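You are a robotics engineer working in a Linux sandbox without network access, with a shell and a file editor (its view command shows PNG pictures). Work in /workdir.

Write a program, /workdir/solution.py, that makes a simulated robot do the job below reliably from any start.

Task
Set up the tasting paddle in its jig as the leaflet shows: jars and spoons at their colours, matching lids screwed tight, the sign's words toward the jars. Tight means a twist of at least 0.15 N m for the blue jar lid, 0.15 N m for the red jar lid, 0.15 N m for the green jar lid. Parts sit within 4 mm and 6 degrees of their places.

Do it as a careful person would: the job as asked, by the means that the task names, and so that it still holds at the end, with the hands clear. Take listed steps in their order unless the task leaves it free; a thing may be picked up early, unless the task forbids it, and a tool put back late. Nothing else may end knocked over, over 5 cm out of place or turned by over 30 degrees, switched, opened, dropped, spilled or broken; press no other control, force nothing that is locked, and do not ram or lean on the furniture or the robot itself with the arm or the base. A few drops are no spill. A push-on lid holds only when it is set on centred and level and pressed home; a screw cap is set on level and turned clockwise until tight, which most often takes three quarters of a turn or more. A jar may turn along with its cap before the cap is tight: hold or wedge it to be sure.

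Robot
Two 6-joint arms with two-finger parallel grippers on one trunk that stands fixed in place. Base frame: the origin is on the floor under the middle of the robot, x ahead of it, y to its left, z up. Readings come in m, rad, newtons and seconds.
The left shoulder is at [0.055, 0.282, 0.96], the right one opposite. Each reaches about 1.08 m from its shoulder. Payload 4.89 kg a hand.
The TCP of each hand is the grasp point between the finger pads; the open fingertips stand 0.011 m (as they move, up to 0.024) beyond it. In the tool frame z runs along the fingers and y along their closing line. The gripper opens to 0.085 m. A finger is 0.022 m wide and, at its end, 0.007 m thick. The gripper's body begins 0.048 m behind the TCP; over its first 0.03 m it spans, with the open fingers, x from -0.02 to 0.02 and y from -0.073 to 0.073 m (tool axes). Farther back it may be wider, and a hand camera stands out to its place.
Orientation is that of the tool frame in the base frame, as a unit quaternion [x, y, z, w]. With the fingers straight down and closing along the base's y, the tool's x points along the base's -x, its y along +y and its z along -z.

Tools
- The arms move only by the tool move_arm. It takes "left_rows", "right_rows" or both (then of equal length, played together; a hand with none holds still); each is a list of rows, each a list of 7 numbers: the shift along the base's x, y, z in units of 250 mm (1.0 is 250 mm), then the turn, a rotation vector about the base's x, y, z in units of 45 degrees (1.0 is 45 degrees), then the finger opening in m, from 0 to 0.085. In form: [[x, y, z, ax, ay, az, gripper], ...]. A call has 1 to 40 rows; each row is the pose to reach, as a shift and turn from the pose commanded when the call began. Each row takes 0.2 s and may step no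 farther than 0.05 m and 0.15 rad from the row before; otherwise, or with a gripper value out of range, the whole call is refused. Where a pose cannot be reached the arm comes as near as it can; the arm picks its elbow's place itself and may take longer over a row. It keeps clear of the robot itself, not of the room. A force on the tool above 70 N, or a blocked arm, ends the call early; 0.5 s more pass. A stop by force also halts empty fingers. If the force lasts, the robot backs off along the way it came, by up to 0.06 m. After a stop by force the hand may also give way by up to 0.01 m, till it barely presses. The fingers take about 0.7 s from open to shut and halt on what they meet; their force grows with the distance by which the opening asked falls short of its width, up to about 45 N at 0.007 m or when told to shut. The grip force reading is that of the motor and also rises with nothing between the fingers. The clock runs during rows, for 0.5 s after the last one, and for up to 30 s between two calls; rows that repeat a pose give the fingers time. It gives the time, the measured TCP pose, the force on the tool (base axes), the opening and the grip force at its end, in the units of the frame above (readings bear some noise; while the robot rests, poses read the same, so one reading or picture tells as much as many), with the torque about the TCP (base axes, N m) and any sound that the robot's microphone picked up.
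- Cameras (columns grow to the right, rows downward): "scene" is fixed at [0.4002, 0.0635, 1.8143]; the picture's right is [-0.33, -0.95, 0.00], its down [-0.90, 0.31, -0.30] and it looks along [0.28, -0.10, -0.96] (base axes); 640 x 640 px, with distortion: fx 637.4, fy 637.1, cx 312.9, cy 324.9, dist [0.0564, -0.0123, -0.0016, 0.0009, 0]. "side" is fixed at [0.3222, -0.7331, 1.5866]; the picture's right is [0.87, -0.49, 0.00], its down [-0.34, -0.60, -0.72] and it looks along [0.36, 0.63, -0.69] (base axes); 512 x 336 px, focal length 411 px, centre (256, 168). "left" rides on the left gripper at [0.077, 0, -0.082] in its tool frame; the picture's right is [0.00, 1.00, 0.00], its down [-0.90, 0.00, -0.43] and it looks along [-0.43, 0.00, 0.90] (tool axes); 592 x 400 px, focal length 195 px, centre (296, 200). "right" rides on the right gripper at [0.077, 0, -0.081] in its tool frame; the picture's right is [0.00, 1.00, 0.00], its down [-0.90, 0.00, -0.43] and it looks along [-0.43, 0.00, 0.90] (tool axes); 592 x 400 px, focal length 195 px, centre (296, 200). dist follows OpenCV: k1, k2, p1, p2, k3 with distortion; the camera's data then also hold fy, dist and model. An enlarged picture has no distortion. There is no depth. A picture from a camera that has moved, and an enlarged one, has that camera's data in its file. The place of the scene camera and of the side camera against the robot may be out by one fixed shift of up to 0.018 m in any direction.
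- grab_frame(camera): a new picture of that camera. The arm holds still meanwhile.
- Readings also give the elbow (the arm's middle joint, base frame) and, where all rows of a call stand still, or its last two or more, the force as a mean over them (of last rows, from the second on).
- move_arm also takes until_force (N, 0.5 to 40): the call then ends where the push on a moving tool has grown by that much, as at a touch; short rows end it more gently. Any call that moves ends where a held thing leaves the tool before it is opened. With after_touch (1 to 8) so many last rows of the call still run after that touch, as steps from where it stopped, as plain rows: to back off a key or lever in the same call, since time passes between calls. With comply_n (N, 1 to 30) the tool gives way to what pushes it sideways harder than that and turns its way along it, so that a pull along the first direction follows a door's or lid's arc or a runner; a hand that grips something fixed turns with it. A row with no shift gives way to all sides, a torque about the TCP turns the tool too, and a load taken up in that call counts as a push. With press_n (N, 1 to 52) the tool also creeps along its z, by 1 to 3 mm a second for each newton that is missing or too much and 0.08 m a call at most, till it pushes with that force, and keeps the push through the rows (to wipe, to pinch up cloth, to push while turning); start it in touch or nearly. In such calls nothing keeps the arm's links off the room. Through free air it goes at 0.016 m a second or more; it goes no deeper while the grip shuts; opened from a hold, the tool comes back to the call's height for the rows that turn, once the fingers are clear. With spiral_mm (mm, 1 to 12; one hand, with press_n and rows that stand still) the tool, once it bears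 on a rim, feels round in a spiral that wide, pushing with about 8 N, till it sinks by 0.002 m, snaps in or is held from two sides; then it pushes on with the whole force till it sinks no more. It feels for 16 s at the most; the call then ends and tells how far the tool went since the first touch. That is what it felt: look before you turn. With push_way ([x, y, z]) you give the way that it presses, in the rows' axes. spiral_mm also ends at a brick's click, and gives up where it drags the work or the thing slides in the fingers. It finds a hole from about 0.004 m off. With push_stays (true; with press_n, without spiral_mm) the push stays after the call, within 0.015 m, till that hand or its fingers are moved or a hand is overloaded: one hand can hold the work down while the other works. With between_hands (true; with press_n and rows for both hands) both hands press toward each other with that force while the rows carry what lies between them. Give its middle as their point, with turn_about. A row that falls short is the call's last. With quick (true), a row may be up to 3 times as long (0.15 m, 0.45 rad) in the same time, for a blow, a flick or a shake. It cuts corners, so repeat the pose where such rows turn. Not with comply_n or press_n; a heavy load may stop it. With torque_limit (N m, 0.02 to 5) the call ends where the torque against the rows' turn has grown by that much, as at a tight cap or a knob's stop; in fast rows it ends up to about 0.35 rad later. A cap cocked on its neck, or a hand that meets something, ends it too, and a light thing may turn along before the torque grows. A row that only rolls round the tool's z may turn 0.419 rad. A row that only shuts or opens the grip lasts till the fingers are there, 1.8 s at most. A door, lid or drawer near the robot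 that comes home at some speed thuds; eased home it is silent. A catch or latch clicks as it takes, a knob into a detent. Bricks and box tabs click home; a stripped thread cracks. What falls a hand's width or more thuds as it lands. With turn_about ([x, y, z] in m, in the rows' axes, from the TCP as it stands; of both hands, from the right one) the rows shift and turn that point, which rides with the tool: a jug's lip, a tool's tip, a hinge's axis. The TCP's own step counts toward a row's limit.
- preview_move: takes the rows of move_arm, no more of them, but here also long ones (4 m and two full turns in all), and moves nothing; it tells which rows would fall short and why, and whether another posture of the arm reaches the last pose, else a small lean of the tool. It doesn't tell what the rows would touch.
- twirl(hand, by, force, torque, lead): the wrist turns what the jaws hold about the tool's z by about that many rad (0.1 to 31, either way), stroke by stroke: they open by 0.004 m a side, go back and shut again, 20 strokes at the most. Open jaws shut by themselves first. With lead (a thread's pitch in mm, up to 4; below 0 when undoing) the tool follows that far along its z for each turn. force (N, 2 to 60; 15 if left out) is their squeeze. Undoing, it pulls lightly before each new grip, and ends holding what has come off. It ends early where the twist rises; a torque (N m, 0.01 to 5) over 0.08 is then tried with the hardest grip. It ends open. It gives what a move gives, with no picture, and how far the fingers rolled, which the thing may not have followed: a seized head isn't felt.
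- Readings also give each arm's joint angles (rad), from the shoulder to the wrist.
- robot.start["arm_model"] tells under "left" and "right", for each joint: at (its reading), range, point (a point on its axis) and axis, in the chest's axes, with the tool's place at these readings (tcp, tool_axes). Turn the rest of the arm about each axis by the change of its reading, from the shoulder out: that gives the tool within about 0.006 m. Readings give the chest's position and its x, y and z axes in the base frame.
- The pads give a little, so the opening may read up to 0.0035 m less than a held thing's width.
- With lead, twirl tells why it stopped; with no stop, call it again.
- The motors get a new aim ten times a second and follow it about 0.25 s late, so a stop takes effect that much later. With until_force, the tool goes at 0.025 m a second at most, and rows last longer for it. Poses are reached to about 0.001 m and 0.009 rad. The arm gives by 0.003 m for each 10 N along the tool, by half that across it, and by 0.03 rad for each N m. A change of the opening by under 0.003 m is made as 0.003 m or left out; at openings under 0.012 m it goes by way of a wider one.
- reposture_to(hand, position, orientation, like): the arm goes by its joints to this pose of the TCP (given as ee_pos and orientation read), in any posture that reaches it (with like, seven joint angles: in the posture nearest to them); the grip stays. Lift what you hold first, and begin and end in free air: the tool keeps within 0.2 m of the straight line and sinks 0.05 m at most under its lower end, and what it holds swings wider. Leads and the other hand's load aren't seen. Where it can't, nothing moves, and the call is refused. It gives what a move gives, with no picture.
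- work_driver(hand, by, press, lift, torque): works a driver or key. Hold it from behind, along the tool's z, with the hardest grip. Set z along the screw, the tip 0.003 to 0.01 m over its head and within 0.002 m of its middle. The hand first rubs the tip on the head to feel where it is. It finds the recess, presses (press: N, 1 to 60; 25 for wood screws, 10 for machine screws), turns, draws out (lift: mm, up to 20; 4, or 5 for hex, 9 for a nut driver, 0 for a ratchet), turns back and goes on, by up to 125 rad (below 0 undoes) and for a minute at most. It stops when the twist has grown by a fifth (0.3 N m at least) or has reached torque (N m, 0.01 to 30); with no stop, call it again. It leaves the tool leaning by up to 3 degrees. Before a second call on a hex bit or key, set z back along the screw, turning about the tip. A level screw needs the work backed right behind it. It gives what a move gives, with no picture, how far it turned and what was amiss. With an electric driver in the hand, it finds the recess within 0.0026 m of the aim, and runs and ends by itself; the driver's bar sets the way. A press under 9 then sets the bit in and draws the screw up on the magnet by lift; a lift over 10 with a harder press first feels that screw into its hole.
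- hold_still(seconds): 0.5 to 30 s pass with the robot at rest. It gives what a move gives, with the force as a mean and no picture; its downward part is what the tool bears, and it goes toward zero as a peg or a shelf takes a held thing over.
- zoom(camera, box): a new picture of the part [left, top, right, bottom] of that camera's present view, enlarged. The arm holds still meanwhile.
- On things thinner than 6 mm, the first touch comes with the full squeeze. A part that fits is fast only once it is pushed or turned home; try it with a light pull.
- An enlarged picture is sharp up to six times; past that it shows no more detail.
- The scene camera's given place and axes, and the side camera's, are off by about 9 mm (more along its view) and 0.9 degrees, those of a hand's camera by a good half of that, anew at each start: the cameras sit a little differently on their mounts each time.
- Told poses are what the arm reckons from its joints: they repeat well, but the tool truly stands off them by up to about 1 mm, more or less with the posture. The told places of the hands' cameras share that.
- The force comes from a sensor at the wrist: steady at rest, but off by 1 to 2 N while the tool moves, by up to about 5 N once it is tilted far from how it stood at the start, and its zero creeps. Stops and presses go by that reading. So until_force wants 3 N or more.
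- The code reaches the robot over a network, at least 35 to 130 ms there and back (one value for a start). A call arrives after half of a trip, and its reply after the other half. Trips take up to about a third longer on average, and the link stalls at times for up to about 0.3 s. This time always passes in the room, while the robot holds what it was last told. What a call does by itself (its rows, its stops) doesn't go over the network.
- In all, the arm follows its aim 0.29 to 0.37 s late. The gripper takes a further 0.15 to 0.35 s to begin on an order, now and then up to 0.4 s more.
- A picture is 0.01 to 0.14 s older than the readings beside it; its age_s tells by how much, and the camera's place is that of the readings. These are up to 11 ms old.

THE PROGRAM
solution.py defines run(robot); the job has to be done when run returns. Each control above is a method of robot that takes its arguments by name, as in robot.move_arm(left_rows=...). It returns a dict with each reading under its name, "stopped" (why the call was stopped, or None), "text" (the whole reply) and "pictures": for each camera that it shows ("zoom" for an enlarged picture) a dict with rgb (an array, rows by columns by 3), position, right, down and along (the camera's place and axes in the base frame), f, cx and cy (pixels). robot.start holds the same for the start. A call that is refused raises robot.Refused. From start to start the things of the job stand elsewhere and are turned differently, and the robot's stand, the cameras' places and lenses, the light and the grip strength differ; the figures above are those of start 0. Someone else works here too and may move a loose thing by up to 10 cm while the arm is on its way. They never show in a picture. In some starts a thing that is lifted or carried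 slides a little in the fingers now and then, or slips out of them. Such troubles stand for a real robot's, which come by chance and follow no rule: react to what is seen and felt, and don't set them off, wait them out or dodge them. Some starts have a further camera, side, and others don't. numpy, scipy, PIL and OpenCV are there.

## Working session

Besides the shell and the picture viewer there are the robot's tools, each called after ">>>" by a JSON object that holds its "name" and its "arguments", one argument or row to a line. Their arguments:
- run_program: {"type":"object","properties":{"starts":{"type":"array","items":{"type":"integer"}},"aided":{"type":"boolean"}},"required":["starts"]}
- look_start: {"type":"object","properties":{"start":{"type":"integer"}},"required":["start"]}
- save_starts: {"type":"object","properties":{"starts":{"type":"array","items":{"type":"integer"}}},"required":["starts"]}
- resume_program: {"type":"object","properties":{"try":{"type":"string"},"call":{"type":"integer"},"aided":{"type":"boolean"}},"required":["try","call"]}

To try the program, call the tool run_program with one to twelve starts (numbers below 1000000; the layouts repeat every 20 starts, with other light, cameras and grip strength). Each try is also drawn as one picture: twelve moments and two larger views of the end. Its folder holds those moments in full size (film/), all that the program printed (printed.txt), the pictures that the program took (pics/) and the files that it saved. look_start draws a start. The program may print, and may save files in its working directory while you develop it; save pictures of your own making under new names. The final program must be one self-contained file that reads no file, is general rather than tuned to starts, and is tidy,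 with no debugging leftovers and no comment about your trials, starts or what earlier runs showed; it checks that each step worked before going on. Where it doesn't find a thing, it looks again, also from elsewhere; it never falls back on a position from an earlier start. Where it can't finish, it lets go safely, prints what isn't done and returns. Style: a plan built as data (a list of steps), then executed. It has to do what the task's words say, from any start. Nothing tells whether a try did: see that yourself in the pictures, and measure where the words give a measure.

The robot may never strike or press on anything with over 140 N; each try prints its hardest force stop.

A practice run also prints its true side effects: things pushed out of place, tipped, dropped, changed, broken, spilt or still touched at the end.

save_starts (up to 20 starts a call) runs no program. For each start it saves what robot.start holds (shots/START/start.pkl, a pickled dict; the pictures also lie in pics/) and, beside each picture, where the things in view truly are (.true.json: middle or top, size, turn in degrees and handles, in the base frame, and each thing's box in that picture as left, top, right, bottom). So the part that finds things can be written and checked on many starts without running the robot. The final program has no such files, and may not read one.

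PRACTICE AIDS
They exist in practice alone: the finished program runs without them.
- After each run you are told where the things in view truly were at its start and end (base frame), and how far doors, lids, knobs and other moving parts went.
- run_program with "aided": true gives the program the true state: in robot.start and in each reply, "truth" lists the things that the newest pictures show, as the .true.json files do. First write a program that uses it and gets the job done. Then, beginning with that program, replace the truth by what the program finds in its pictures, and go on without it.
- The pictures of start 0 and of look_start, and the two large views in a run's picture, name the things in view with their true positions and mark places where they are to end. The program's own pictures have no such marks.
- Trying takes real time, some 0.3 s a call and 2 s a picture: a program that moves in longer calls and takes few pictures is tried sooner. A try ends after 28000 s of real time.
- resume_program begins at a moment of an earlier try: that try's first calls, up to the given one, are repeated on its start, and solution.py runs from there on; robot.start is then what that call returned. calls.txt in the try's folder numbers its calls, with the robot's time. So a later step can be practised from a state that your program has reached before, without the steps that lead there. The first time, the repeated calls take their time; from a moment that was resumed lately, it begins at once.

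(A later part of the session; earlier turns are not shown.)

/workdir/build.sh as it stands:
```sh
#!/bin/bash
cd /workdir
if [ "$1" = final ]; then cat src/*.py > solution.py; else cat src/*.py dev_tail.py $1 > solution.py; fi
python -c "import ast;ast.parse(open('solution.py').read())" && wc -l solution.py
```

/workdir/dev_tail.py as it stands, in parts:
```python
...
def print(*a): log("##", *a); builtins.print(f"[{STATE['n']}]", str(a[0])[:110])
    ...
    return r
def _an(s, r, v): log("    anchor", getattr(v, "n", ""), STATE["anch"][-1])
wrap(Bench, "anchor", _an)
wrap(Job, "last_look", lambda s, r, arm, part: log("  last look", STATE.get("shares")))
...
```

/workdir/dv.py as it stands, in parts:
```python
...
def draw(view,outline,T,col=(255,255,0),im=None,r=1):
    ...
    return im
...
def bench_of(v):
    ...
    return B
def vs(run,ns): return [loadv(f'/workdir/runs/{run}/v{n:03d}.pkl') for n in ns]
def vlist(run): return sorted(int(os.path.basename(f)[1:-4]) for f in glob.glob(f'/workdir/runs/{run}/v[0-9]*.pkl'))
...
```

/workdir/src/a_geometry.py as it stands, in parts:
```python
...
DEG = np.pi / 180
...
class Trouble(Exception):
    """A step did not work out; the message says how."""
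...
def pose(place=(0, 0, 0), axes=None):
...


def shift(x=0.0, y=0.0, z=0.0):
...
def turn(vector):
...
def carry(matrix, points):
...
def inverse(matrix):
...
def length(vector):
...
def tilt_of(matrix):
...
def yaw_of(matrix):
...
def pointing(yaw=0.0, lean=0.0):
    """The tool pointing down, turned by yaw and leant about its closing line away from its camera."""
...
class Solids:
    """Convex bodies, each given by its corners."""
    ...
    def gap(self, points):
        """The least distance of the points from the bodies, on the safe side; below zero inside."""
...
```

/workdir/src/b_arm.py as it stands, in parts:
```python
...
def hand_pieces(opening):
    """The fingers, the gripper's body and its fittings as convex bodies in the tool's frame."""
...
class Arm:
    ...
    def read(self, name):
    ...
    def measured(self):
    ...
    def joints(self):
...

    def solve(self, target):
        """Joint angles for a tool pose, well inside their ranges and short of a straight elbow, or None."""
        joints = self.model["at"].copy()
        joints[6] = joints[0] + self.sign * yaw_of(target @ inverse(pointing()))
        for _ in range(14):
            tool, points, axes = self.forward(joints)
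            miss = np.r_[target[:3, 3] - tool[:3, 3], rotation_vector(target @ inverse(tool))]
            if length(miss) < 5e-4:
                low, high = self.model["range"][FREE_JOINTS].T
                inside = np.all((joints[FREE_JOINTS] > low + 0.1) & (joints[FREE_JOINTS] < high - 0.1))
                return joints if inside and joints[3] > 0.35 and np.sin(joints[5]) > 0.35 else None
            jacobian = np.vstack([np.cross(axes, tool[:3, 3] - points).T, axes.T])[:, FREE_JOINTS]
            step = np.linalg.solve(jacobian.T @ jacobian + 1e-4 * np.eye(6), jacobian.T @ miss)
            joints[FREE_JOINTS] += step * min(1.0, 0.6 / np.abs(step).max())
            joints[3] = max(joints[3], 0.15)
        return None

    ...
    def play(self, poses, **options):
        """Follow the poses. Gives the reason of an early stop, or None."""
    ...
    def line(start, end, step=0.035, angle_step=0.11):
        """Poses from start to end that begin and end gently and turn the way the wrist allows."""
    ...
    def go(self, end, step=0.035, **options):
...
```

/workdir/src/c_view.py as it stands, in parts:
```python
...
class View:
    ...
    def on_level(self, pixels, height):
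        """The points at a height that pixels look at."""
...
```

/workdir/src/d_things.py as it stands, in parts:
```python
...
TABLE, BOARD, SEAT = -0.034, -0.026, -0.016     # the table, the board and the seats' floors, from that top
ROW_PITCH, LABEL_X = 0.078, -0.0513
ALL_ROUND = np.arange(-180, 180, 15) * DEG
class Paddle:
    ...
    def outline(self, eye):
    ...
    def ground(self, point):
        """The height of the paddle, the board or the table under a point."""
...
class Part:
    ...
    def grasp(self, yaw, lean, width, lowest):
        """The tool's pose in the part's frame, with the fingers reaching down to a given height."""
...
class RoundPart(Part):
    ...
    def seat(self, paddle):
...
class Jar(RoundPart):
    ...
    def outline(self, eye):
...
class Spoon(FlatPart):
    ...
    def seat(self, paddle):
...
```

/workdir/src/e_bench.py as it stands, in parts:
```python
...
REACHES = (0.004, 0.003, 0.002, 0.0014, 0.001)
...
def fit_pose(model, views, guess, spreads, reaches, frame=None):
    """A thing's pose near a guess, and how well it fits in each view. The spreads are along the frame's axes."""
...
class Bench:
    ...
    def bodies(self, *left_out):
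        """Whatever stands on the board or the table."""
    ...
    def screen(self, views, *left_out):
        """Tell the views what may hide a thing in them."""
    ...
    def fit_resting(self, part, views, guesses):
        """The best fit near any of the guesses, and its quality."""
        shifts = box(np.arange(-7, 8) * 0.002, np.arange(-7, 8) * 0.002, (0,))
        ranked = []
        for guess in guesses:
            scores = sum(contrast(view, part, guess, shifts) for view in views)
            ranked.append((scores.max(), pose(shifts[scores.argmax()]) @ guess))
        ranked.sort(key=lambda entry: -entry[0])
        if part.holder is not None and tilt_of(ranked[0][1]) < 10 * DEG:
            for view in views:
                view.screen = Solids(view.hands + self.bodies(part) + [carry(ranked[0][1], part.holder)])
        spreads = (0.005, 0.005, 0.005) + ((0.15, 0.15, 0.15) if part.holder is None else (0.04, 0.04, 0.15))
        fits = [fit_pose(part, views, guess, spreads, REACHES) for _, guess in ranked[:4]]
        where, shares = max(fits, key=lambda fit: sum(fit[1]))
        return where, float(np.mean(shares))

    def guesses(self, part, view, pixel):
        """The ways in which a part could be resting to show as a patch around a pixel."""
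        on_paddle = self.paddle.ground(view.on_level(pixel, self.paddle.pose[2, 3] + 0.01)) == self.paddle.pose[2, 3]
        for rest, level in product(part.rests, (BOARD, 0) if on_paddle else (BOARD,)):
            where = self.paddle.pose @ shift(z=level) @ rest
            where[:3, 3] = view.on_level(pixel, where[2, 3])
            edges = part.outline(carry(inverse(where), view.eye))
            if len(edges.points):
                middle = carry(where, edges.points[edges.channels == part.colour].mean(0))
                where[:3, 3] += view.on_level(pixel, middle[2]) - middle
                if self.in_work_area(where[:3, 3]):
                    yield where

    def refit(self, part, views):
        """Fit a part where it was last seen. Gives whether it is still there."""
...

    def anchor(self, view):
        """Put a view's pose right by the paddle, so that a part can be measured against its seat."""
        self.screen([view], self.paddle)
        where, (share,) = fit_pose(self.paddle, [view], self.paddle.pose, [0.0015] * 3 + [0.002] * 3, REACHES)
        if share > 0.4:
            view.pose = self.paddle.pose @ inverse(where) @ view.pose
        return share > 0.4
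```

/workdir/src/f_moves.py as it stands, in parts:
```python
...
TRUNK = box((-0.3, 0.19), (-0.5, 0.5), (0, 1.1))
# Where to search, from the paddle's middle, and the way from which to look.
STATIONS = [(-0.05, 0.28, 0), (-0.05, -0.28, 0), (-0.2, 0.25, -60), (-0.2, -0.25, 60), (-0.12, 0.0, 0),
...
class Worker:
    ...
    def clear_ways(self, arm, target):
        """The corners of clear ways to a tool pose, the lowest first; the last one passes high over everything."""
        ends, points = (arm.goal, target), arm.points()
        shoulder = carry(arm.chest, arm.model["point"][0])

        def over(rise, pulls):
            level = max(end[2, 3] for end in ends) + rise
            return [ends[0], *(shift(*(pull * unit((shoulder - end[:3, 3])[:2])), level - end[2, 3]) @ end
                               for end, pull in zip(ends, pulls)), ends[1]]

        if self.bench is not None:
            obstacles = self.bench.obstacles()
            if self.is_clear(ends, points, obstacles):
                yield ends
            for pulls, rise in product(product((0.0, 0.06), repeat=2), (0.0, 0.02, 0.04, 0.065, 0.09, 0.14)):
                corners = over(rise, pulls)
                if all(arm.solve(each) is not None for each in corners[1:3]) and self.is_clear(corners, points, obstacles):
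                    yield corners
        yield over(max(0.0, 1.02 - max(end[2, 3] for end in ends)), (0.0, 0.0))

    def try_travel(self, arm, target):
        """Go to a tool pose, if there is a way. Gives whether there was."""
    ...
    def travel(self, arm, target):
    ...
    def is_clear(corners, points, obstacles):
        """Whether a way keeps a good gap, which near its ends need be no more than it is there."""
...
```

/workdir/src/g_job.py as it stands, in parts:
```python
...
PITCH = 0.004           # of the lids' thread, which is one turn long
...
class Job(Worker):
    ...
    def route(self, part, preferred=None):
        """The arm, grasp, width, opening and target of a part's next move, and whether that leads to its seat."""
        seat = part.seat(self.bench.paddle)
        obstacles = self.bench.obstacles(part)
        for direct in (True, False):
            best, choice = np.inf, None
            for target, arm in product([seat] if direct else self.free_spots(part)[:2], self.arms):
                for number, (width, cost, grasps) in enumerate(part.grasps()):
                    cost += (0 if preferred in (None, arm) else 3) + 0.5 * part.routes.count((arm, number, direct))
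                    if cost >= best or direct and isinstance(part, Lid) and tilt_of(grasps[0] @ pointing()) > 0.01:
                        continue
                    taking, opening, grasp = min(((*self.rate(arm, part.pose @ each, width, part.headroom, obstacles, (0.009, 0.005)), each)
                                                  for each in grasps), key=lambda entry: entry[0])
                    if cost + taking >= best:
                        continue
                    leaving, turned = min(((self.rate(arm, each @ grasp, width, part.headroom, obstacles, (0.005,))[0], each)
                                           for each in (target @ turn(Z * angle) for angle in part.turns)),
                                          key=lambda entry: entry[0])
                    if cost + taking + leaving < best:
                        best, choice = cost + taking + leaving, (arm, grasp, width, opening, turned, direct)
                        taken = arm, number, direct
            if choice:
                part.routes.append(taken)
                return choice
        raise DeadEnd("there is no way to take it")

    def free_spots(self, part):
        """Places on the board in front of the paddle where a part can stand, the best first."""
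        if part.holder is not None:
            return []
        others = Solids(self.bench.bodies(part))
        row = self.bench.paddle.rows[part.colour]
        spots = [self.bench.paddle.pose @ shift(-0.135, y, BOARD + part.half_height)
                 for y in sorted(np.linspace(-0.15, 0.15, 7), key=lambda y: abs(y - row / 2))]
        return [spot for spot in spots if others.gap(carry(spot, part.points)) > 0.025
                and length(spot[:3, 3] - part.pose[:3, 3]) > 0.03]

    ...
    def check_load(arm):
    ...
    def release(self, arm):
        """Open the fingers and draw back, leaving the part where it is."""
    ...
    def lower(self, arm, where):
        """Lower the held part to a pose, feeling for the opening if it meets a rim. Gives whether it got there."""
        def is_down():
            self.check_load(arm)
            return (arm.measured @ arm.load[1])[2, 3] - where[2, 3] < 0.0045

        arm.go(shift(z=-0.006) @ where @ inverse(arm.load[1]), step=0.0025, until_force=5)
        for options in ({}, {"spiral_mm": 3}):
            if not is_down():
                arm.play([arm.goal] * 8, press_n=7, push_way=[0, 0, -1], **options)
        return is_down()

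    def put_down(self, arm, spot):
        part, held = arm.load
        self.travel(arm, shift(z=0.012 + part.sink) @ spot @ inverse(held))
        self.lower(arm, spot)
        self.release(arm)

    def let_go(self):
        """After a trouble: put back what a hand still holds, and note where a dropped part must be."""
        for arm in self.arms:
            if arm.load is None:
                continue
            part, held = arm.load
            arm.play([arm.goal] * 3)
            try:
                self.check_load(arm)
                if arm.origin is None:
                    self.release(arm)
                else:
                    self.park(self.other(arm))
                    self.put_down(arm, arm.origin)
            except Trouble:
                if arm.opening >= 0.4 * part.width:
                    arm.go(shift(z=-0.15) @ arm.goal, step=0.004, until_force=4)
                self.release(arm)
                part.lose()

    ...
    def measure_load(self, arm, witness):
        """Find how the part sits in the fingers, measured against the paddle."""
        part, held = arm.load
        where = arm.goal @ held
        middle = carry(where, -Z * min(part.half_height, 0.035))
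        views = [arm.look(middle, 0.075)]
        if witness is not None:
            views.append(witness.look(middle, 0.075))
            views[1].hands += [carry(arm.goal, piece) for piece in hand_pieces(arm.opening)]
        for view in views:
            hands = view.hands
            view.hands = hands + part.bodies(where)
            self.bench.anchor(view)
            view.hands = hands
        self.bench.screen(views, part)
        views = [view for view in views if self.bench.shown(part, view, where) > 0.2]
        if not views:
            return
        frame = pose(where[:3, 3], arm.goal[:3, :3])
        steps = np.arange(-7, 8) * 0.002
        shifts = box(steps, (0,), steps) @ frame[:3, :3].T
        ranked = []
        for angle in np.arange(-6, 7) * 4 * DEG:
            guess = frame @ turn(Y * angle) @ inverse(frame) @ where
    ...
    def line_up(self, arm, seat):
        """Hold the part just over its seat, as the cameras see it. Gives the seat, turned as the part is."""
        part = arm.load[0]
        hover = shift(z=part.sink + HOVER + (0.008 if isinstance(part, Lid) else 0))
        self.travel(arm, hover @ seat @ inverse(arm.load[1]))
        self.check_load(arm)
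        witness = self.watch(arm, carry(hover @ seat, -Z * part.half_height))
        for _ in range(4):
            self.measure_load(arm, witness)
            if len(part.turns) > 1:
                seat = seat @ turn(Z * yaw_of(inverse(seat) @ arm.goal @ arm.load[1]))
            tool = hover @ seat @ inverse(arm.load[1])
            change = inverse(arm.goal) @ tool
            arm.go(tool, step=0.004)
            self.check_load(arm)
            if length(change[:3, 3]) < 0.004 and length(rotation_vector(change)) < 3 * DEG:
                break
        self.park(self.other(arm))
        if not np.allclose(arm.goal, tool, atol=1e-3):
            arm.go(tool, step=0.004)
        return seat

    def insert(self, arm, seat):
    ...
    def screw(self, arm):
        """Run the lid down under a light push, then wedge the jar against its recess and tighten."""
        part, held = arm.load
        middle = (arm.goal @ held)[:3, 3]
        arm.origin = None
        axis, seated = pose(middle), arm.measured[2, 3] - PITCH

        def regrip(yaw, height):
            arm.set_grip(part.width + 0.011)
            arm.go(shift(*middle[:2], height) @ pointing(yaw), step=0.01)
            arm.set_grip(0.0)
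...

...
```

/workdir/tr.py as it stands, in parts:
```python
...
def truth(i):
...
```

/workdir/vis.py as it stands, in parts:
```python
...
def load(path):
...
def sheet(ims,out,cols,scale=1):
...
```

```bash
cd /workdir; awk -F'[][ ]' '$2>=340 && $2<=526' runs/017_start7/log.txt | grep -v -E "until_force|last look| at |follow" | cut -c1-170; for r in runs/017_start*; do echo $r $(grep -c "spiral_mm" $r/log.txt) $(grep -c "lowered False" $r/log.txt) $(grep -c preview $r/log.txt) $(tail -1 $r/log.txt); done
```

```text
[341 757]     anchor 338 [ 1.1 -0.3 -1.5] [0.75]
[341 757]     anchor 341 [ 1.2 -0.2 -1.4] [0.99]
[341 757] confirm green lid [-0.6  0.5  0.2] 2.4 [0.98 0.98] [ 0.84  -0.051  0.805] err [-3.1  0.2  0.4] tilt 2.4/0
[347 766] route blue spoon right lean 40 pick yaw -88 place yaw -90 open 0.024 direct
[358 796]   witness left [0.6656 0.1253 1.0109] -15
[360 796]     anchor 359 [ 1.8 -0.3 -0.7] [0.92]
[360 796]     anchor 360 [4.  0.9 1.3] [0.89]
[360 796]   held blue spoon shift [ 1.6 -3.8 -2.5] rot [-0.2  1.4 -0.1] [0.871 0.07  0.841] err [-4.5 -0.6  2.7] tilt 1.4/1 [0.96 0.57]
[363 798]     anchor 362 [ 2.1 -0.4 -0.5] [0.88]
[363 798]     anchor 363 [3.9 0.9 1.4] [0.9]
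[363 798]   held blue spoon shift [0. 0. 0.] rot [0. 0. 0.] [0.874 0.071 0.838] err [-4.7 -0.2  2.7] tilt 0.0/1 [0.   0.78]
[368 809]   ! move_arm {'press_n': 7, 'push_way': [0, 0, -1]}   
[369 814]   ! move_arm {'press_n': 7, 'push_way': [0, 0, -1], 'spiral_mm': 3} stopped in row 8 (right hand): it sank and bears again, or is held from two  ['the right too
[369 814]   lowered True [-1.2 -1.   2.4] [ 0.  -0.9  2.8]
[385 836]     anchor 382 [ 0.9 -1.2 -0.7] [0.81]
[385 836]     anchor 385 [ 1.6 -1.1 -1.8] [0.8]
[385 836] confirm blue spoon [ 1.6 -0.1  0.7] 1.6 [0.97 0.92] [0.876 0.071 0.808] err [-3.1  0.8  1.5] tilt 1.6/2
[391 844] route red spoon right lean 20 pick yaw -90 place yaw -90 open 0.024 direct
[402 872]   witness left [ 0.6016 -0.0086  1.051 ] 0
[404 872]     anchor 403 [ 1.3  0.1 -0.6] [0.93]
[404 872]     anchor 404 [3.6 1.  2.1] [0.92]
[404 872]   held red spoon shift [ 1.5 -1.8 -1.4] rot [ 0.2 -0.2  0. ] [ 0.873 -0.006  0.84 ] err [-2.2  0.7  0.6] tilt 0.3/0 [0.71 1.  ]
[408 883]   lowered True [-0.1  0.5  0.7] [ 0.4 -0.5  1.2]
[418 901]     anchor 415 [ 0.8 -0.9 -1.4] [0.76]
[418 901]     anchor 418 [ 1.1 -0.3 -1.5] [0.97]
[418 901] confirm red spoon [-0.3  0.4  0.8] 0.1 [0.97 0.95] [ 0.874 -0.007  0.809] err [-2.7  0.2  1.6] tilt 0.1/0
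[424 910] route green spoon right lean 10 pick yaw -89 place yaw -90 open 0.024 direct
[435 936]   witness left [ 0.6019 -0.0866  1.051 ] 0
[437 936]     anchor 436 [ 1.3  0.4 -1. ] [0.97]
[437 936]     anchor 437 [0.1 0.9 0.3] [0.12]
[437 936]   held green spoon shift [ 3.1 -1.  -5.9] rot [-0.6  0.3 -0.1] [ 0.874 -0.083  0.844] err [-2.1  0.9  6.1] tilt 0.6/0 [0.95 0.98]
[440 938]     anchor 439 [ 1.2  0.5 -0.9] [0.98]
[440 938]     anchor 440 [0.1 0.8 0.3] [0.12]
[440 938]   held green spoon shift [-0.3 -0.3  0.1] rot [-0.3 -0.1 -0. ] [ 0.875 -0.085  0.838] err [-2.4  1.5  5.6] tilt 0.3/0 [0.95 0.98]
[445 953]   ! move_arm {'press_n': 7, 'push_way': [0, 0, -1]}   
[446 970]   ! move_arm {'press_n': 7, 'push_way': [0, 0, -1], 'spiral_mm': 3}   ['the right tool went since the first touch: [-0.002, -0.0011, -0.0007]']
[446 970]   lowered False [-0.5 -1.5  4.6] [ 3.1 -1.4  7.1]
[451 980]   witness left [ 0.6019 -0.0866  1.051 ] 0
[453 980]     anchor 452 [ 0.8  0.1 -1. ] [0.99]
[453 980]     anchor 453 [0.  0.8 0.2] [0.13]
[453 980]   held green spoon shift [ 0.9 -0.7 -1.4] rot [-0.2  1.8  0.1] [ 0.874 -0.085  0.839] err [-1.8  1.4  5.2] tilt 1.8/2 [0.95 1.  ]
[458 993]   ! move_arm {'press_n': 7, 'push_way': [0, 0, -1]}   
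[459 1010]   ! move_arm {'press_n': 7, 'push_way': [0, 0, -1], 'spiral_mm': 3}   ['the right tool went since the first touch: [-0.0022, -0.0014, -0.0006]']
[459 1010]   lowered False [-1.5 -1.6  5.4] [ 3.2 -0.8  6.4]
[464 1020]   witness left [ 0.6019 -0.0866  1.051 ] 0
[466 1020]     anchor 465 [ 0.9  0.3 -1.1] [0.99]
[466 1020]     anchor 466 [-0.   0.9  0.1] [0.11]
[466 1020]   held green spoon shift [ 0.7 -0.4  0.9] rot [0.  1.6 0.1] [ 0.874 -0.084  0.837] err [-2.6  1.7  4.9] tilt 1.6/2 [0.95 0.95]
[470 1032]   lowered True [0.  0.  4.4] [ 0.  -0.2  0.8]
[478 1048]     anchor 475 [ 0.9 -0.6 -1.5] [0.82]
[478 1048]     anchor 478 [ 0.9 -0.8 -1.5] [1.]
[478 1048] confirm green spoon [ 0.2 -0.2  0.5] 0.3 [1.   0.95] [ 0.875 -0.085  0.808] err [-1.9  0.6  1.2] tilt 0.3/0
[486 1063] route sign left lean 40 pick yaw 89 place yaw 90 open 0.023 direct
[497 1091]   witness right [0.6888 0.027  1.0126] 0
[499 1091]     anchor 498 [ 2.1  1.4 -1.1] [0.8]
[499 1091]     anchor 499 [ 0.1 -1.  -0.3] [0.83]
[499 1091]   held sign shift [-3.4  1.   3.2] rot [-0.4  0.2 -0.2] [0.903 0.028 0.836] err [ 0.4  0.5 -1.9] tilt 0.5/0 [0.98]
[502 1093]     anchor 501 [ 1.9  1.6 -0.9] [0.81]
[502 1093]     anchor 502 [ 0.2 -1.1 -0.4] [0.91]
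[502 1093]   held sign shift [-0.   0.4 -0.1] rot [0.  0.1 0. ] [0.904 0.027 0.841] err [ 0.1  1.1 -1.2] tilt 0.1/0 [1.]
[507 1106]   ! move_arm {'press_n': 7, 'push_way': [0, 0, -1]}   
[508 1112]   ! move_arm {'press_n': 7, 'push_way': [0, 0, -1], 'spiral_mm': 3} stopped in row 8 (left hand): it sank and bears again, or is held from two   ['the left too
[508 1112]   lowered True [ 2.2  0.4 -2.8] [ 0.1 -1.9  2.4]
[524 1133]     anchor 521 [-0.4 -0.9  0.3] [0.93]
[524 1133]     anchor 524 [ 0.2 -0.1  0.4] [0.85]
[524 1133] confirm sign [0.2 0.2 0.2] 0.1 [1. 1.] [0.909 0.028 0.811] err [1.1 2.4 0.9] tilt 0.1/0
[526 1140] ## The paddle is set up.
[526 1140] real 1687 cpu 68
runs/017_start1 1 0 0 [447 954] real 1397 cpu 50
runs/017_start10 1 0 8 [448 912] real 1334 cpu 47
runs/017_start11 1 0 0 [467 930] real 1354 cpu 55
runs/017_start12 1 0 8 [452 910] real 1329 cpu 47
runs/017_start14 1 0 8 [477 950] real 1453 cpu 60
runs/017_start15 1 0 8 [458 925] real 1389 cpu 50
runs/017_start16 1 0 8 [616 1233] real 1755 cpu 89
runs/017_start17 5 0 96 [589 1054] real 1636 cpu 66
runs/017_start18 24 24 8 [944 2202] real 3682 cpu 88
runs/017_start3 0 0 1 [487 980] real 1417 cpu 62
runs/017_start6 2 0 8 [461 932] real 1382 cpu 54
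runs/017_start7 5 2 14 [526 1140] real 1687 cpu 68
```

```bash
cd /workdir; cat > t21.py <<'E'
from t11 import *
ns=[n for n in vlist('017_start18') if n<=184][-2:]
V=vs('017_start18',ns); B=bench_of(V[0]); part=B.parts['blue lid']; print(V[0].truth['blue jar lid'])
B.screen(V,part)
guesses=[part.pose]+[pose(part.pose[:3,3],r[:3,:3]) for r in part.rests[1:]]
for g in guesses:
    w,s=fit_pose(part,V,g,(.005,)*3+(.15,)*3,REACHES); print(round(tilt_of(g)/DEG),g[:3,2].round(2),'->',w[:3,3].round(4),w[:3,2].round(2),round(tilt_of(w)/DEG,1),np.round(s,2))
w,q=B.fit_resting(part,V,guesses)
sheet([draw(v,part.outline(carry(inverse(w),v.eye)),w) for v in V],'tmp/a.png',2,1)
E
python t21.py
```

```text
{'name': 'blue jar lid', 'centre': [0.571, -0.15, 0.754], 'size': [0.046, 0.046, 0.014], 'yaw': 4.0, 'tilt': 19, 'foot_top_z': [0.739, 0.769]}
13 [-0.15  0.18  0.97] -> [ 0.5709 -0.1469  0.7567] [-0.06  0.15  0.99] 9.1 [0.73 0.38]
0 [0. 0. 1.] -> [ 0.5697 -0.1485  0.7587] [-0.01  0.    1.  ] 0.7 [0.59 0.58]
18 [-0.31 -0.    0.95] -> [ 0.5707 -0.1485  0.7536] [-0.33  0.    0.94] 19.5 [0.88 0.86]
18 [-0.22 -0.22  0.95] -> [ 0.5699 -0.1491  0.7579] [-0.05 -0.18  0.98] 10.7 [0.41 0.72]
18 [ 0.   -0.31  0.95] -> [ 0.5708 -0.15    0.7567] [-0.06 -0.17  0.98] 10.4 [0.45 0.7 ]
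18 [ 0.22 -0.22  0.95] -> [ 0.5698 -0.1488  0.7583] [-0.01 -0.09  1.  ] 5.1 [0.48 0.67]
18 [0.31 0.   0.95] -> [ 0.5697 -0.1485  0.7587] [-0.01 -0.    1.  ] 0.3 [0.58 0.58]
18 [0.22 0.22 0.95] -> [ 0.5711 -0.1471  0.7567] [-0.04  0.13  0.99] 7.8 [0.73 0.39]
18 [0.   0.31 0.95] -> [ 0.5706 -0.1467  0.7568] [-0.08  0.18  0.98] 11.5 [0.62 0.41]
18 [-0.22  0.22  0.95] -> [ 0.5706 -0.1467  0.7567] [-0.09  0.19  0.98] 12.0 [0.62 0.38]
```

View /workdir/tmp/a.png

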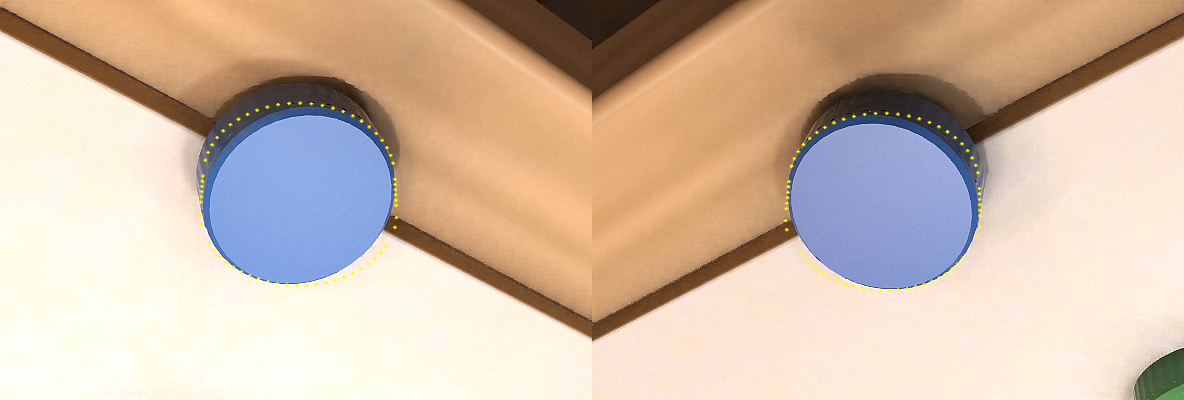

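```bash
cd /workdir; for r in runs/01[3-7]_start*; do cat $r/printed.txt $r/log.txt 2>/dev/null | grep -E "left the tool|slipped" | sort -u | cut -c1-130 | sed "s|^|$r |"; done; grep -c route runs/014_start*/printed.txt
```

```text
runs/014_start4 [162 476]   ! move_arm {} stopped in row 5 (left hand): the held thing left the tool; the commanded pose is now the measured one  
runs/014_start4 [162 476] blue jar: the left arm was stopped on its way: stopped in row 5 (left hand): the held thing left the tool; the commanded
runs/014_start4 [327 956]   ! move_arm {} stopped in row 7 (left hand): the held thing left the tool; the commanded pose is now the measured one  
runs/014_start4 [328 962] red jar: it slipped out of the fingers
runs/014_start4 [420 1220]   ! move_arm {} stopped in row 7 (left hand): the held thing left the tool; the commanded pose is now the measured one 
runs/014_start4 [421 1226] red jar: it slipped out of the fingers
runs/014_start4 [883 2551] Not done: red jar (it slipped out of the fingers).
runs/017_start16 [207 417] ## blue lid: it slipped out of the fingers
runs/017_start16 [207] blue lid: it slipped out of the fingers
runs/017_start18 [217 396] ## blue lid: it slipped out of the fingers
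runs/017_start18 [217] blue lid: it slipped out of the fingers
runs/017_start3 [103 182]   ! move_arm {} stopped in row 7 (left hand): the held thing left the tool; the commanded p  
runs/017_start3 [103 182] ## blue jar: the left arm was stopped on its way: stopped in row 7 (left hand): the held thing left the tool; the comman
runs/017_start3 [103] blue jar: the left arm was stopped on its way: stopped in row 7 (left hand): the held thing left the tool; the
runs/014_start0/printed.txt:30
runs/014_start13/printed.txt:41
runs/014_start2/printed.txt:5
runs/014_start4/printed.txt:36
runs/014_start7/printed.txt:30
runs/014_start9/printed.txt:13
```

```bash
cd /workdir; grep -H calib runs/017_start*/log.txt | cut -c6-150 | sed 's|/log.txt:||'; grep -H preview runs/017_start10/log.txt | cut -c1-250 | head -3
```

```text
017_start1[26 40] calib left [0.8084 0.0744 0.774 ] -0.22 [  0.7  -2.2 -12.1] [1.0526 1.0014 0.9433]
017_start1[49 77] calib right [0.8104 0.0746 0.7735] 0.14 [ 9.6  2.  -2.7] [1.0332 0.997  0.968 ]
017_start10[26 40] calib left [0.7591 0.0256 0.7748] -0.32 [3.  1.9 4.9] [1.0604 1.0024 0.9355]
017_start10[49 78] calib right [0.7606 0.0232 0.7751] -0.06 [-0.1 -2.1 -4.7] [1.0544 0.9918 0.954 ]
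017_start11[26 38] calib left [ 0.7617 -0.025   0.7754] -0.04 [-2.9 -2.2 -7.5] [1.0633 1.0035 0.9319]
017_start11[49 74] calib right [ 0.7603 -0.0258  0.7746] 0.24 [ 1.5 -3.9 -3. ] [1.0672 0.9958 0.937 ]
017_start12[26 38] calib left [0.7617 0.1245 0.7758] -0.06 [-3.3 -2.8 -0.3] [1.0506 1.     0.948 ]
017_start12[46 73] calib right [0.76   0.1259 0.7739] 0.39 [-3.  -1.9 -6.9] [1.0299 1.     0.9703]
017_start14[26 36] calib left [ 0.7613 -0.0245  0.7743] 0.15 [  5.   -4.8 -10.1] [1.038  0.9965 0.9629]
017_start14[49 72] calib right [ 0.7593 -0.0245  0.7731] 0.24 [-2.9 -5.4 -1.6] [1.0427 0.9946 0.9629]
017_start15[26 39] calib left [0.6598 0.0752 0.7747] 0.04 [ 4.2  1.1 -0. ] [1.0483 0.9921 0.9573]
017_start15[49 77] calib right [0.6604 0.0756 0.7738] 0.27 [ 6.2 -2.3 -9.8] [1.0353 0.9885 0.9764]
017_start16[26 38] calib left [0.8092 0.026  0.7741] -0.08 [ 7.2 -4.5  1. ] [1.1107 1.0019 0.8851]
017_start16[49 75] calib right [0.8098 0.0248 0.7737] 0.11 [ 1.1 -3.7 -7.9] [1.065  1.     0.9347]
017_start17[26 38] calib left [0.811  0.1235 0.7751] -0.2 [-2.3  0.  -8.4] [0.9877 1.0179 0.9936]
017_start17[43 72] calib right [0.8095 0.1259 0.7744] -0.07 [ 0.3 -5.  -7.9] [1.0563 1.0104 0.9327]
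017_start18[26 38] calib left [0.7605 0.0752 0.7754] 0.08 [ 2.2 -1.1  4. ] [1.1951 0.9706 0.8322]
017_start18[49 74] calib right [0.7599 0.0764 0.7734] 0.35 [-3.8  0.8  3.2] [1.0676 0.9915 0.9418]
017_start3[26 39] calib left [0.8102 0.0739 0.7754] -0.31 [-0.7 -8.2  1.7] [1.0588 0.995  0.944 ]
017_start3[49 76] calib right [0.8105 0.0749 0.7742] -0.23 [ 6.3 -3.   0.7] [1.0331 0.9981 0.9667]
017_start6[26 38] calib left [0.76   0.0236 0.7744] -0.09 [ 3.   1.3 -4.8] [1.0467 0.9967 0.955 ]
017_start6[49 76] calib right [0.7602 0.0255 0.7746] 0.19 [-4.9  0.4 -1.8] [1.046  0.9959 0.9583]
017_start7[26 39] calib left [0.8609 0.0267 0.7758] -0.08 [ 2.3 -1.8 10.2] [1.0429 1.0078 0.9476]
017_start7[43 74] calib right [0.8584 0.0249 0.7727] 0.15 [ 0.3 -8.7 -5.6] [1.0538 1.     0.9459]
runs/017_start10/log.txt:[387 804]   preview left hand would fall short: row 22, 23 (row 22: the arm would meet the other arm; short by 0.013 m and 0.017 rad; no clear posture reaches the last pose from here; it doe
runs/017_start10/log.txt:[388 804]   preview left hand would fall short: row 24, 25 (row 24: the arm would meet the other arm; short by 0.013 m and 0.017 rad; no clear posture reaches the last pose from here; it doe
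runs/017_start10/log.txt:[389 804]   preview left hand would fall short: row 24, 25, 26, 27 (row 24: the arm would meet the other arm; short by 0.009 m and 0.017 rad; no clear posture reaches the last pose from here
```

```bash
cd /workdir; cat > ed.py <<'E'
def sub(f,a,b):
    f='/workdir/'+f; s=open(f).read(); assert s.count(a)==1,(f,s.count(a),a); open(f,'w').write(s.replace(a,b))
E
python - <<'E'
from ed import sub
# A
sub('src/e_bench.py','''        fits = [fit_pose(part, views, guess, spreads, REACHES) for _, guess in ranked[:4]]
        where, shares = max(fits, key=lambda fit: sum(fit[1]))
        return where, float(np.mean(shares))
''','''        best, quality = None, -1.0
        for rank, (_, guess) in enumerate(ranked[:12]):
            if rank >= 4 and not 0.4 < quality < 0.8:
                break
            where, shares = fit_pose(part, views, guess, spreads, REACHES)
            if np.mean(shares) > quality:
                best, quality = where, float(np.mean(shares))
        return best, quality
''')
# C
sub('src/e_bench.py','''        on_paddle = self.paddle.ground(view.on_level(pixel, self.paddle.pose[2, 3] + 0.01)) == self.paddle.pose[2, 3]
        for rest, level in product(part.rests, (BOARD, 0) if on_paddle else (BOARD,)):
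''','''        seat = part.seat(self.paddle)
        if length(view.on_level(pixel, seat[2, 3]) - seat[:3, 3]) < 0.04:
            yield seat
        on_paddle = self.paddle.ground(view.on_level(pixel, self.paddle.pose[2, 3] + 0.02)) == self.paddle.pose[2, 3]
        for rest, level in product(part.rests, (BOARD, 0, JAR_TOP) if on_paddle else (BOARD,)):
''')
sub('src/d_things.py','''ROW_PITCH, LABEL_X''','''JAR_TOP = 0.036                                 # of a seated jar, with or without its lid
ROW_PITCH, LABEL_X''')
# F
sub('src/e_bench.py','''        where, (share,) = fit_pose(self.paddle, [view], self.paddle.pose, [0.0015] * 3 + [0.002] * 3, REACHES)
        if share > 0.4:
            view.pose = self.paddle.pose @ inverse(where) @ view.pose
        return share > 0.4
''','''        fits = [fit_pose(self.paddle, [view], self.paddle.pose, [spread] * 3 + [0.002] * 3, wider + REACHES)
                for spread, wider in ((0.0015, ()), (0.003, (0.009, 0.006)))]
        where, (share,) = max(fits, key=lambda fit: fit[1])
        if share > 0.4:
            view.pose = self.paddle.pose @ inverse(where) @ view.pose
        return share > 0.4
''')
# E
sub('src/b_arm.py','''    def solve(self, target):
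        """Joint angles for a tool pose, well inside their ranges and short of a straight elbow, or None."""''','''    def solve(self, target, spare=0.35):
        """Joint angles for a tool pose, with some angle to spare before elbow or wrist are straight, or None."""''')
sub('src/b_arm.py','joints[3] > 0.35 and np.sin(joints[5]) > 0.35','joints[3] > spare and np.sin(joints[5]) > spare')
sub('src/b_arm.py','joints[3] = max(joints[3], 0.15)','joints[3] = max(joints[3], 0.1)')
sub('src/f_moves.py','''            if self.is_clear(ends, points, obstacles):
                yield ends
            for pulls, rise in product(product((0.0, 0.06), repeat=2), (0.0, 0.02, 0.04, 0.065, 0.09, 0.14)):
                corners = over(rise, pulls)
                if all(arm.solve(each) is not None for each in corners[1:3]) and self.is_clear(corners, points, obstacles):
                    yield corners
''','''            for corners in [ends] + [over(rise, pulls) for pulls, rise in product(PULLS, RISES)]:
                on_the_way = [each for a, b in zip(corners, corners[1:]) for each in arm.line(a, b, 0.1, 0.4)]
                if all(arm.solve(each, 0.2) is not None for each in on_the_way) and self.is_clear(corners, points, obstacles):
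                    yield corners
''')
sub('src/f_moves.py','''# Where to search''','''# Detours: how far the hand draws back toward the shoulder at either end of a way, and how far it rises.
PULLS = [(0, 0), (0.06, 0), (0, 0.06), (0.06, 0.06), (0.14, 0), (0, 0.14), (0.14, 0.14)]
RISES = [0, 0.02, 0.04, 0.065, 0.09, 0.14]
# Where to search''')
E
grep -n "def let_go" -B8 -A22 src/g_job.py | head -5
```

```text
192-        return is_down()
193-
194-    def put_down(self, arm, spot):
195-        part, held = arm.load
196-        self.travel(arm, shift(z=0.012 + part.sink) @ spot @ inverse(held))
```

```bash
cd /workdir; python - <<'E'
from ed import sub
g='src/g_job.py'
sub(g,'''        for direct in (True, False):
            best, choice = np.inf, None
            for target, arm in product([seat] if direct else self.free_spots(part)[:2], self.arms):''','''        spots = [spot for spot in self.free_spots(part) if length((spot - part.pose)[:3, 3]) > 0.03]
        for direct in (True, False):
            best, choice = np.inf, None
            for target, arm in product([seat] if direct else spots[:2], self.arms):''')
sub(g,'''        return [spot for spot in spots if others.gap(carry(spot, part.points)) > 0.025
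                and length(spot[:3, 3] - part.pose[:3, 3]) > 0.03]''','''        return [spot for spot in spots if others.gap(carry(spot, part.points)) > 0.025]''')
sub(g,'''        def is_down():
            self.check_load(arm)
            return (arm.measured @ arm.load[1])[2, 3] - where[2, 3] < 0.0045

        arm.go(shift(z=-0.006) @ where @ inverse(arm.load[1]), step=0.0025, until_force=5)
        for options in ({}, {"spiral_mm": 3}):
            if not is_down():
                arm.play([arm.goal] * 8, press_n=7, push_way=[0, 0, -1], **options)
        return is_down()

    def put_down(self, arm, spot):
        part, held = arm.load
        self.travel(arm, shift(z=0.012 + part.sink) @ spot @ inverse(held))
        self.lower(arm, spot)
        self.release(arm)
''','''        def left():
            self.check_load(arm)
            return (arm.measured @ held)[2, 3] - where[2, 3]

        part, held = arm.load
        enough = 0.0045 + 0.3 * part.sink
        stopped = arm.go(shift(z=-0.008) @ where @ inverse(held), step=0.0025, until_force=5)
        if left() > 0.0045 or not stopped:
            arm.play([arm.goal] * 8, press_n=7, push_way=[0, 0, -1])
        if left() > enough:
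            arm.play([arm.goal] * 8, press_n=7, push_way=[0, 0, -1], spiral_mm=3)
        return left() < enough

    def put_down(self, arm, *spots):
        """Leave the held part on the first of some spots that the arm can get to."""
        part, held = arm.load
        for spot in spots:
            if self.try_travel(arm, shift(z=0.012 + part.sink) @ spot @ inverse(held)):
                self.lower(arm, spot)
                return self.release(arm)
        raise Trouble("there is no way to put it down")

    @staticmethod
    def as_held(arm, where):
        """A pose for the held part; for a round part, turned as that is now."""
        part, held = arm.load
        return where @ turn(Z * yaw_of(inverse(where) @ arm.goal @ held)) if isinstance(part, RoundPart) else where
''')
sub(g,'''                    self.put_down(arm, arm.origin)''','''                    self.put_down(arm, *(self.as_held(arm, spot) for spot in self.free_spots(part)[:3]), arm.origin)''')
sub(g,'''        for view in views:
            hands = view.hands
            view.hands = hands + part.bodies(where)
            self.bench.anchor(view)
            view.hands = hands
        self.bench.screen(views, part)
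''','''        views = [view for view in views if self.bench.anchor(view, part.bodies(where))] or views
        self.bench.screen(views, part)
''')
sub('src/e_bench.py','''    def anchor(self, view):
        """Put a view's pose right by the paddle, so that a part can be measured against its seat."""
        self.screen([view], self.paddle)
''','''    def anchor(self, view, in_the_way=()):
        """Put a view's pose right by the paddle, so that a part can be measured against its seat."""
        view.screen = Solids([*view.hands, *in_the_way, *self.bodies(self.paddle)])
''')
sub(g,'''            if len(part.turns) > 1:
                seat = seat @ turn(Z * yaw_of(inverse(seat) @ arm.goal @ arm.load[1]))
            tool = hover @ seat @ inverse(arm.load[1])
            change = inverse(arm.goal) @ tool
            arm.go(tool, step=0.004)
            self.check_load(arm)
''','''            seat = self.as_held(arm, seat)
            tool = hover @ seat @ inverse(arm.load[1])
            change = inverse(arm.goal) @ tool
            askew = isinstance(part, Lid) and tilt_of(tool @ pointing()) > 6 * DEG
            if askew or arm.solve(tool, 0.2) is None:
                raise Trouble("it sits askew in the fingers")
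            arm.go(tool, step=0.004)
            self.check_load(arm)
''')
sub(g,'''        axis, seated = pose(middle), arm.measured[2, 3] - PITCH
''','''        axis = pose(middle)
        seated = (part.seat(self.bench.paddle) @ part.grasp(0, 0, part.width, part.lowest - 0.001))[2, 3] - PITCH
''')
sub('dev_tail.py','def _an(s, r, v): ','def _an(s, r, v, *a): ')
sub('dev_tail.py','STATE["anch"][-1])\nwrap(Bench, "anchor"','STATE["anch"][-2:])\nwrap(Bench, "anchor"')
E
python t20.py | cut -c1-100; python t21.py | tail -1; python - <<'E'
import sys; sys.path.insert(0,'/workdir')
from t11 import *
ns=[n for n in vlist('017_start18') if n<=184][-2:]
V=vs('017_start18',ns); B=bench_of(V[0]); part=B.parts['blue lid']; print(B.refit(part,V),part.pose[:3,3],tilt_of(part.pose)/DEG)
for n in (437,360):
    v=vs('017_start7',[n])[0]; B=bench_of(v); p=v.pose.copy(); 
    ld=v.loads[1]; print(B.anchor(v,B.parts[ld[0]].bodies(v.goals[1]@ld[1])+[carry(v.goals[1],x) for x in hand_pieces(.005)]),(v.pose-p)[:3,3])
E
```

```text
016_start7 blue spoon right 40 -90 9 4.2 [array([ 0.909, -0.304,  0.871]), array([ 0.909, -0.304,  0
016_start7 red spoon right 20 90 7 3.0 [array([ 0.909, -0.18 ,  0.872]), array([ 0.909, -0.18 ,  0.9
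016_start7 green spoon right 10 -90 16 3.1 [array([ 0.91 , -0.237,  0.87 ]), array([ 0.91 , -0.237, 
016_start7 sign left 40 90 10 3.6 [array([0.933, 0.297, 0.881]), array([0.933, 0.297, 0.908]), array
016_start2 blue spoon right 40 -90 9 3.7 [array([ 0.86 , -0.205,  0.872]), array([ 0.86 , -0.205,  0
016_start2 red spoon right 20 90 7 2.9 [array([ 0.86 , -0.081,  0.873]), array([ 0.86 , -0.081,  0.9
016_start2 green spoon right 10 -90 32 3.1 [array([ 0.861, -0.138,  0.871]), array([ 0.861, -0.138, 
016_start2 sign left 0 -90 10 3.3 [array([0.886, 0.383, 0.88 ]), array([0.886, 0.383, 0.907]), array
18 [-0.22  0.22  0.95] -> [ 0.5706 -0.1467  0.7567] [-0.09  0.19  0.98] 12.0 [0.62 0.38]
True [ 0.5707 -0.1485  0.7536] 19.50269250359323
True [-0.0034 -0.0013 -0.0029]
True [-0.0048 -0.0011 -0.0022]
```

```bash
cd /workdir; ./build.sh
```

```text
1602 solution.py
```

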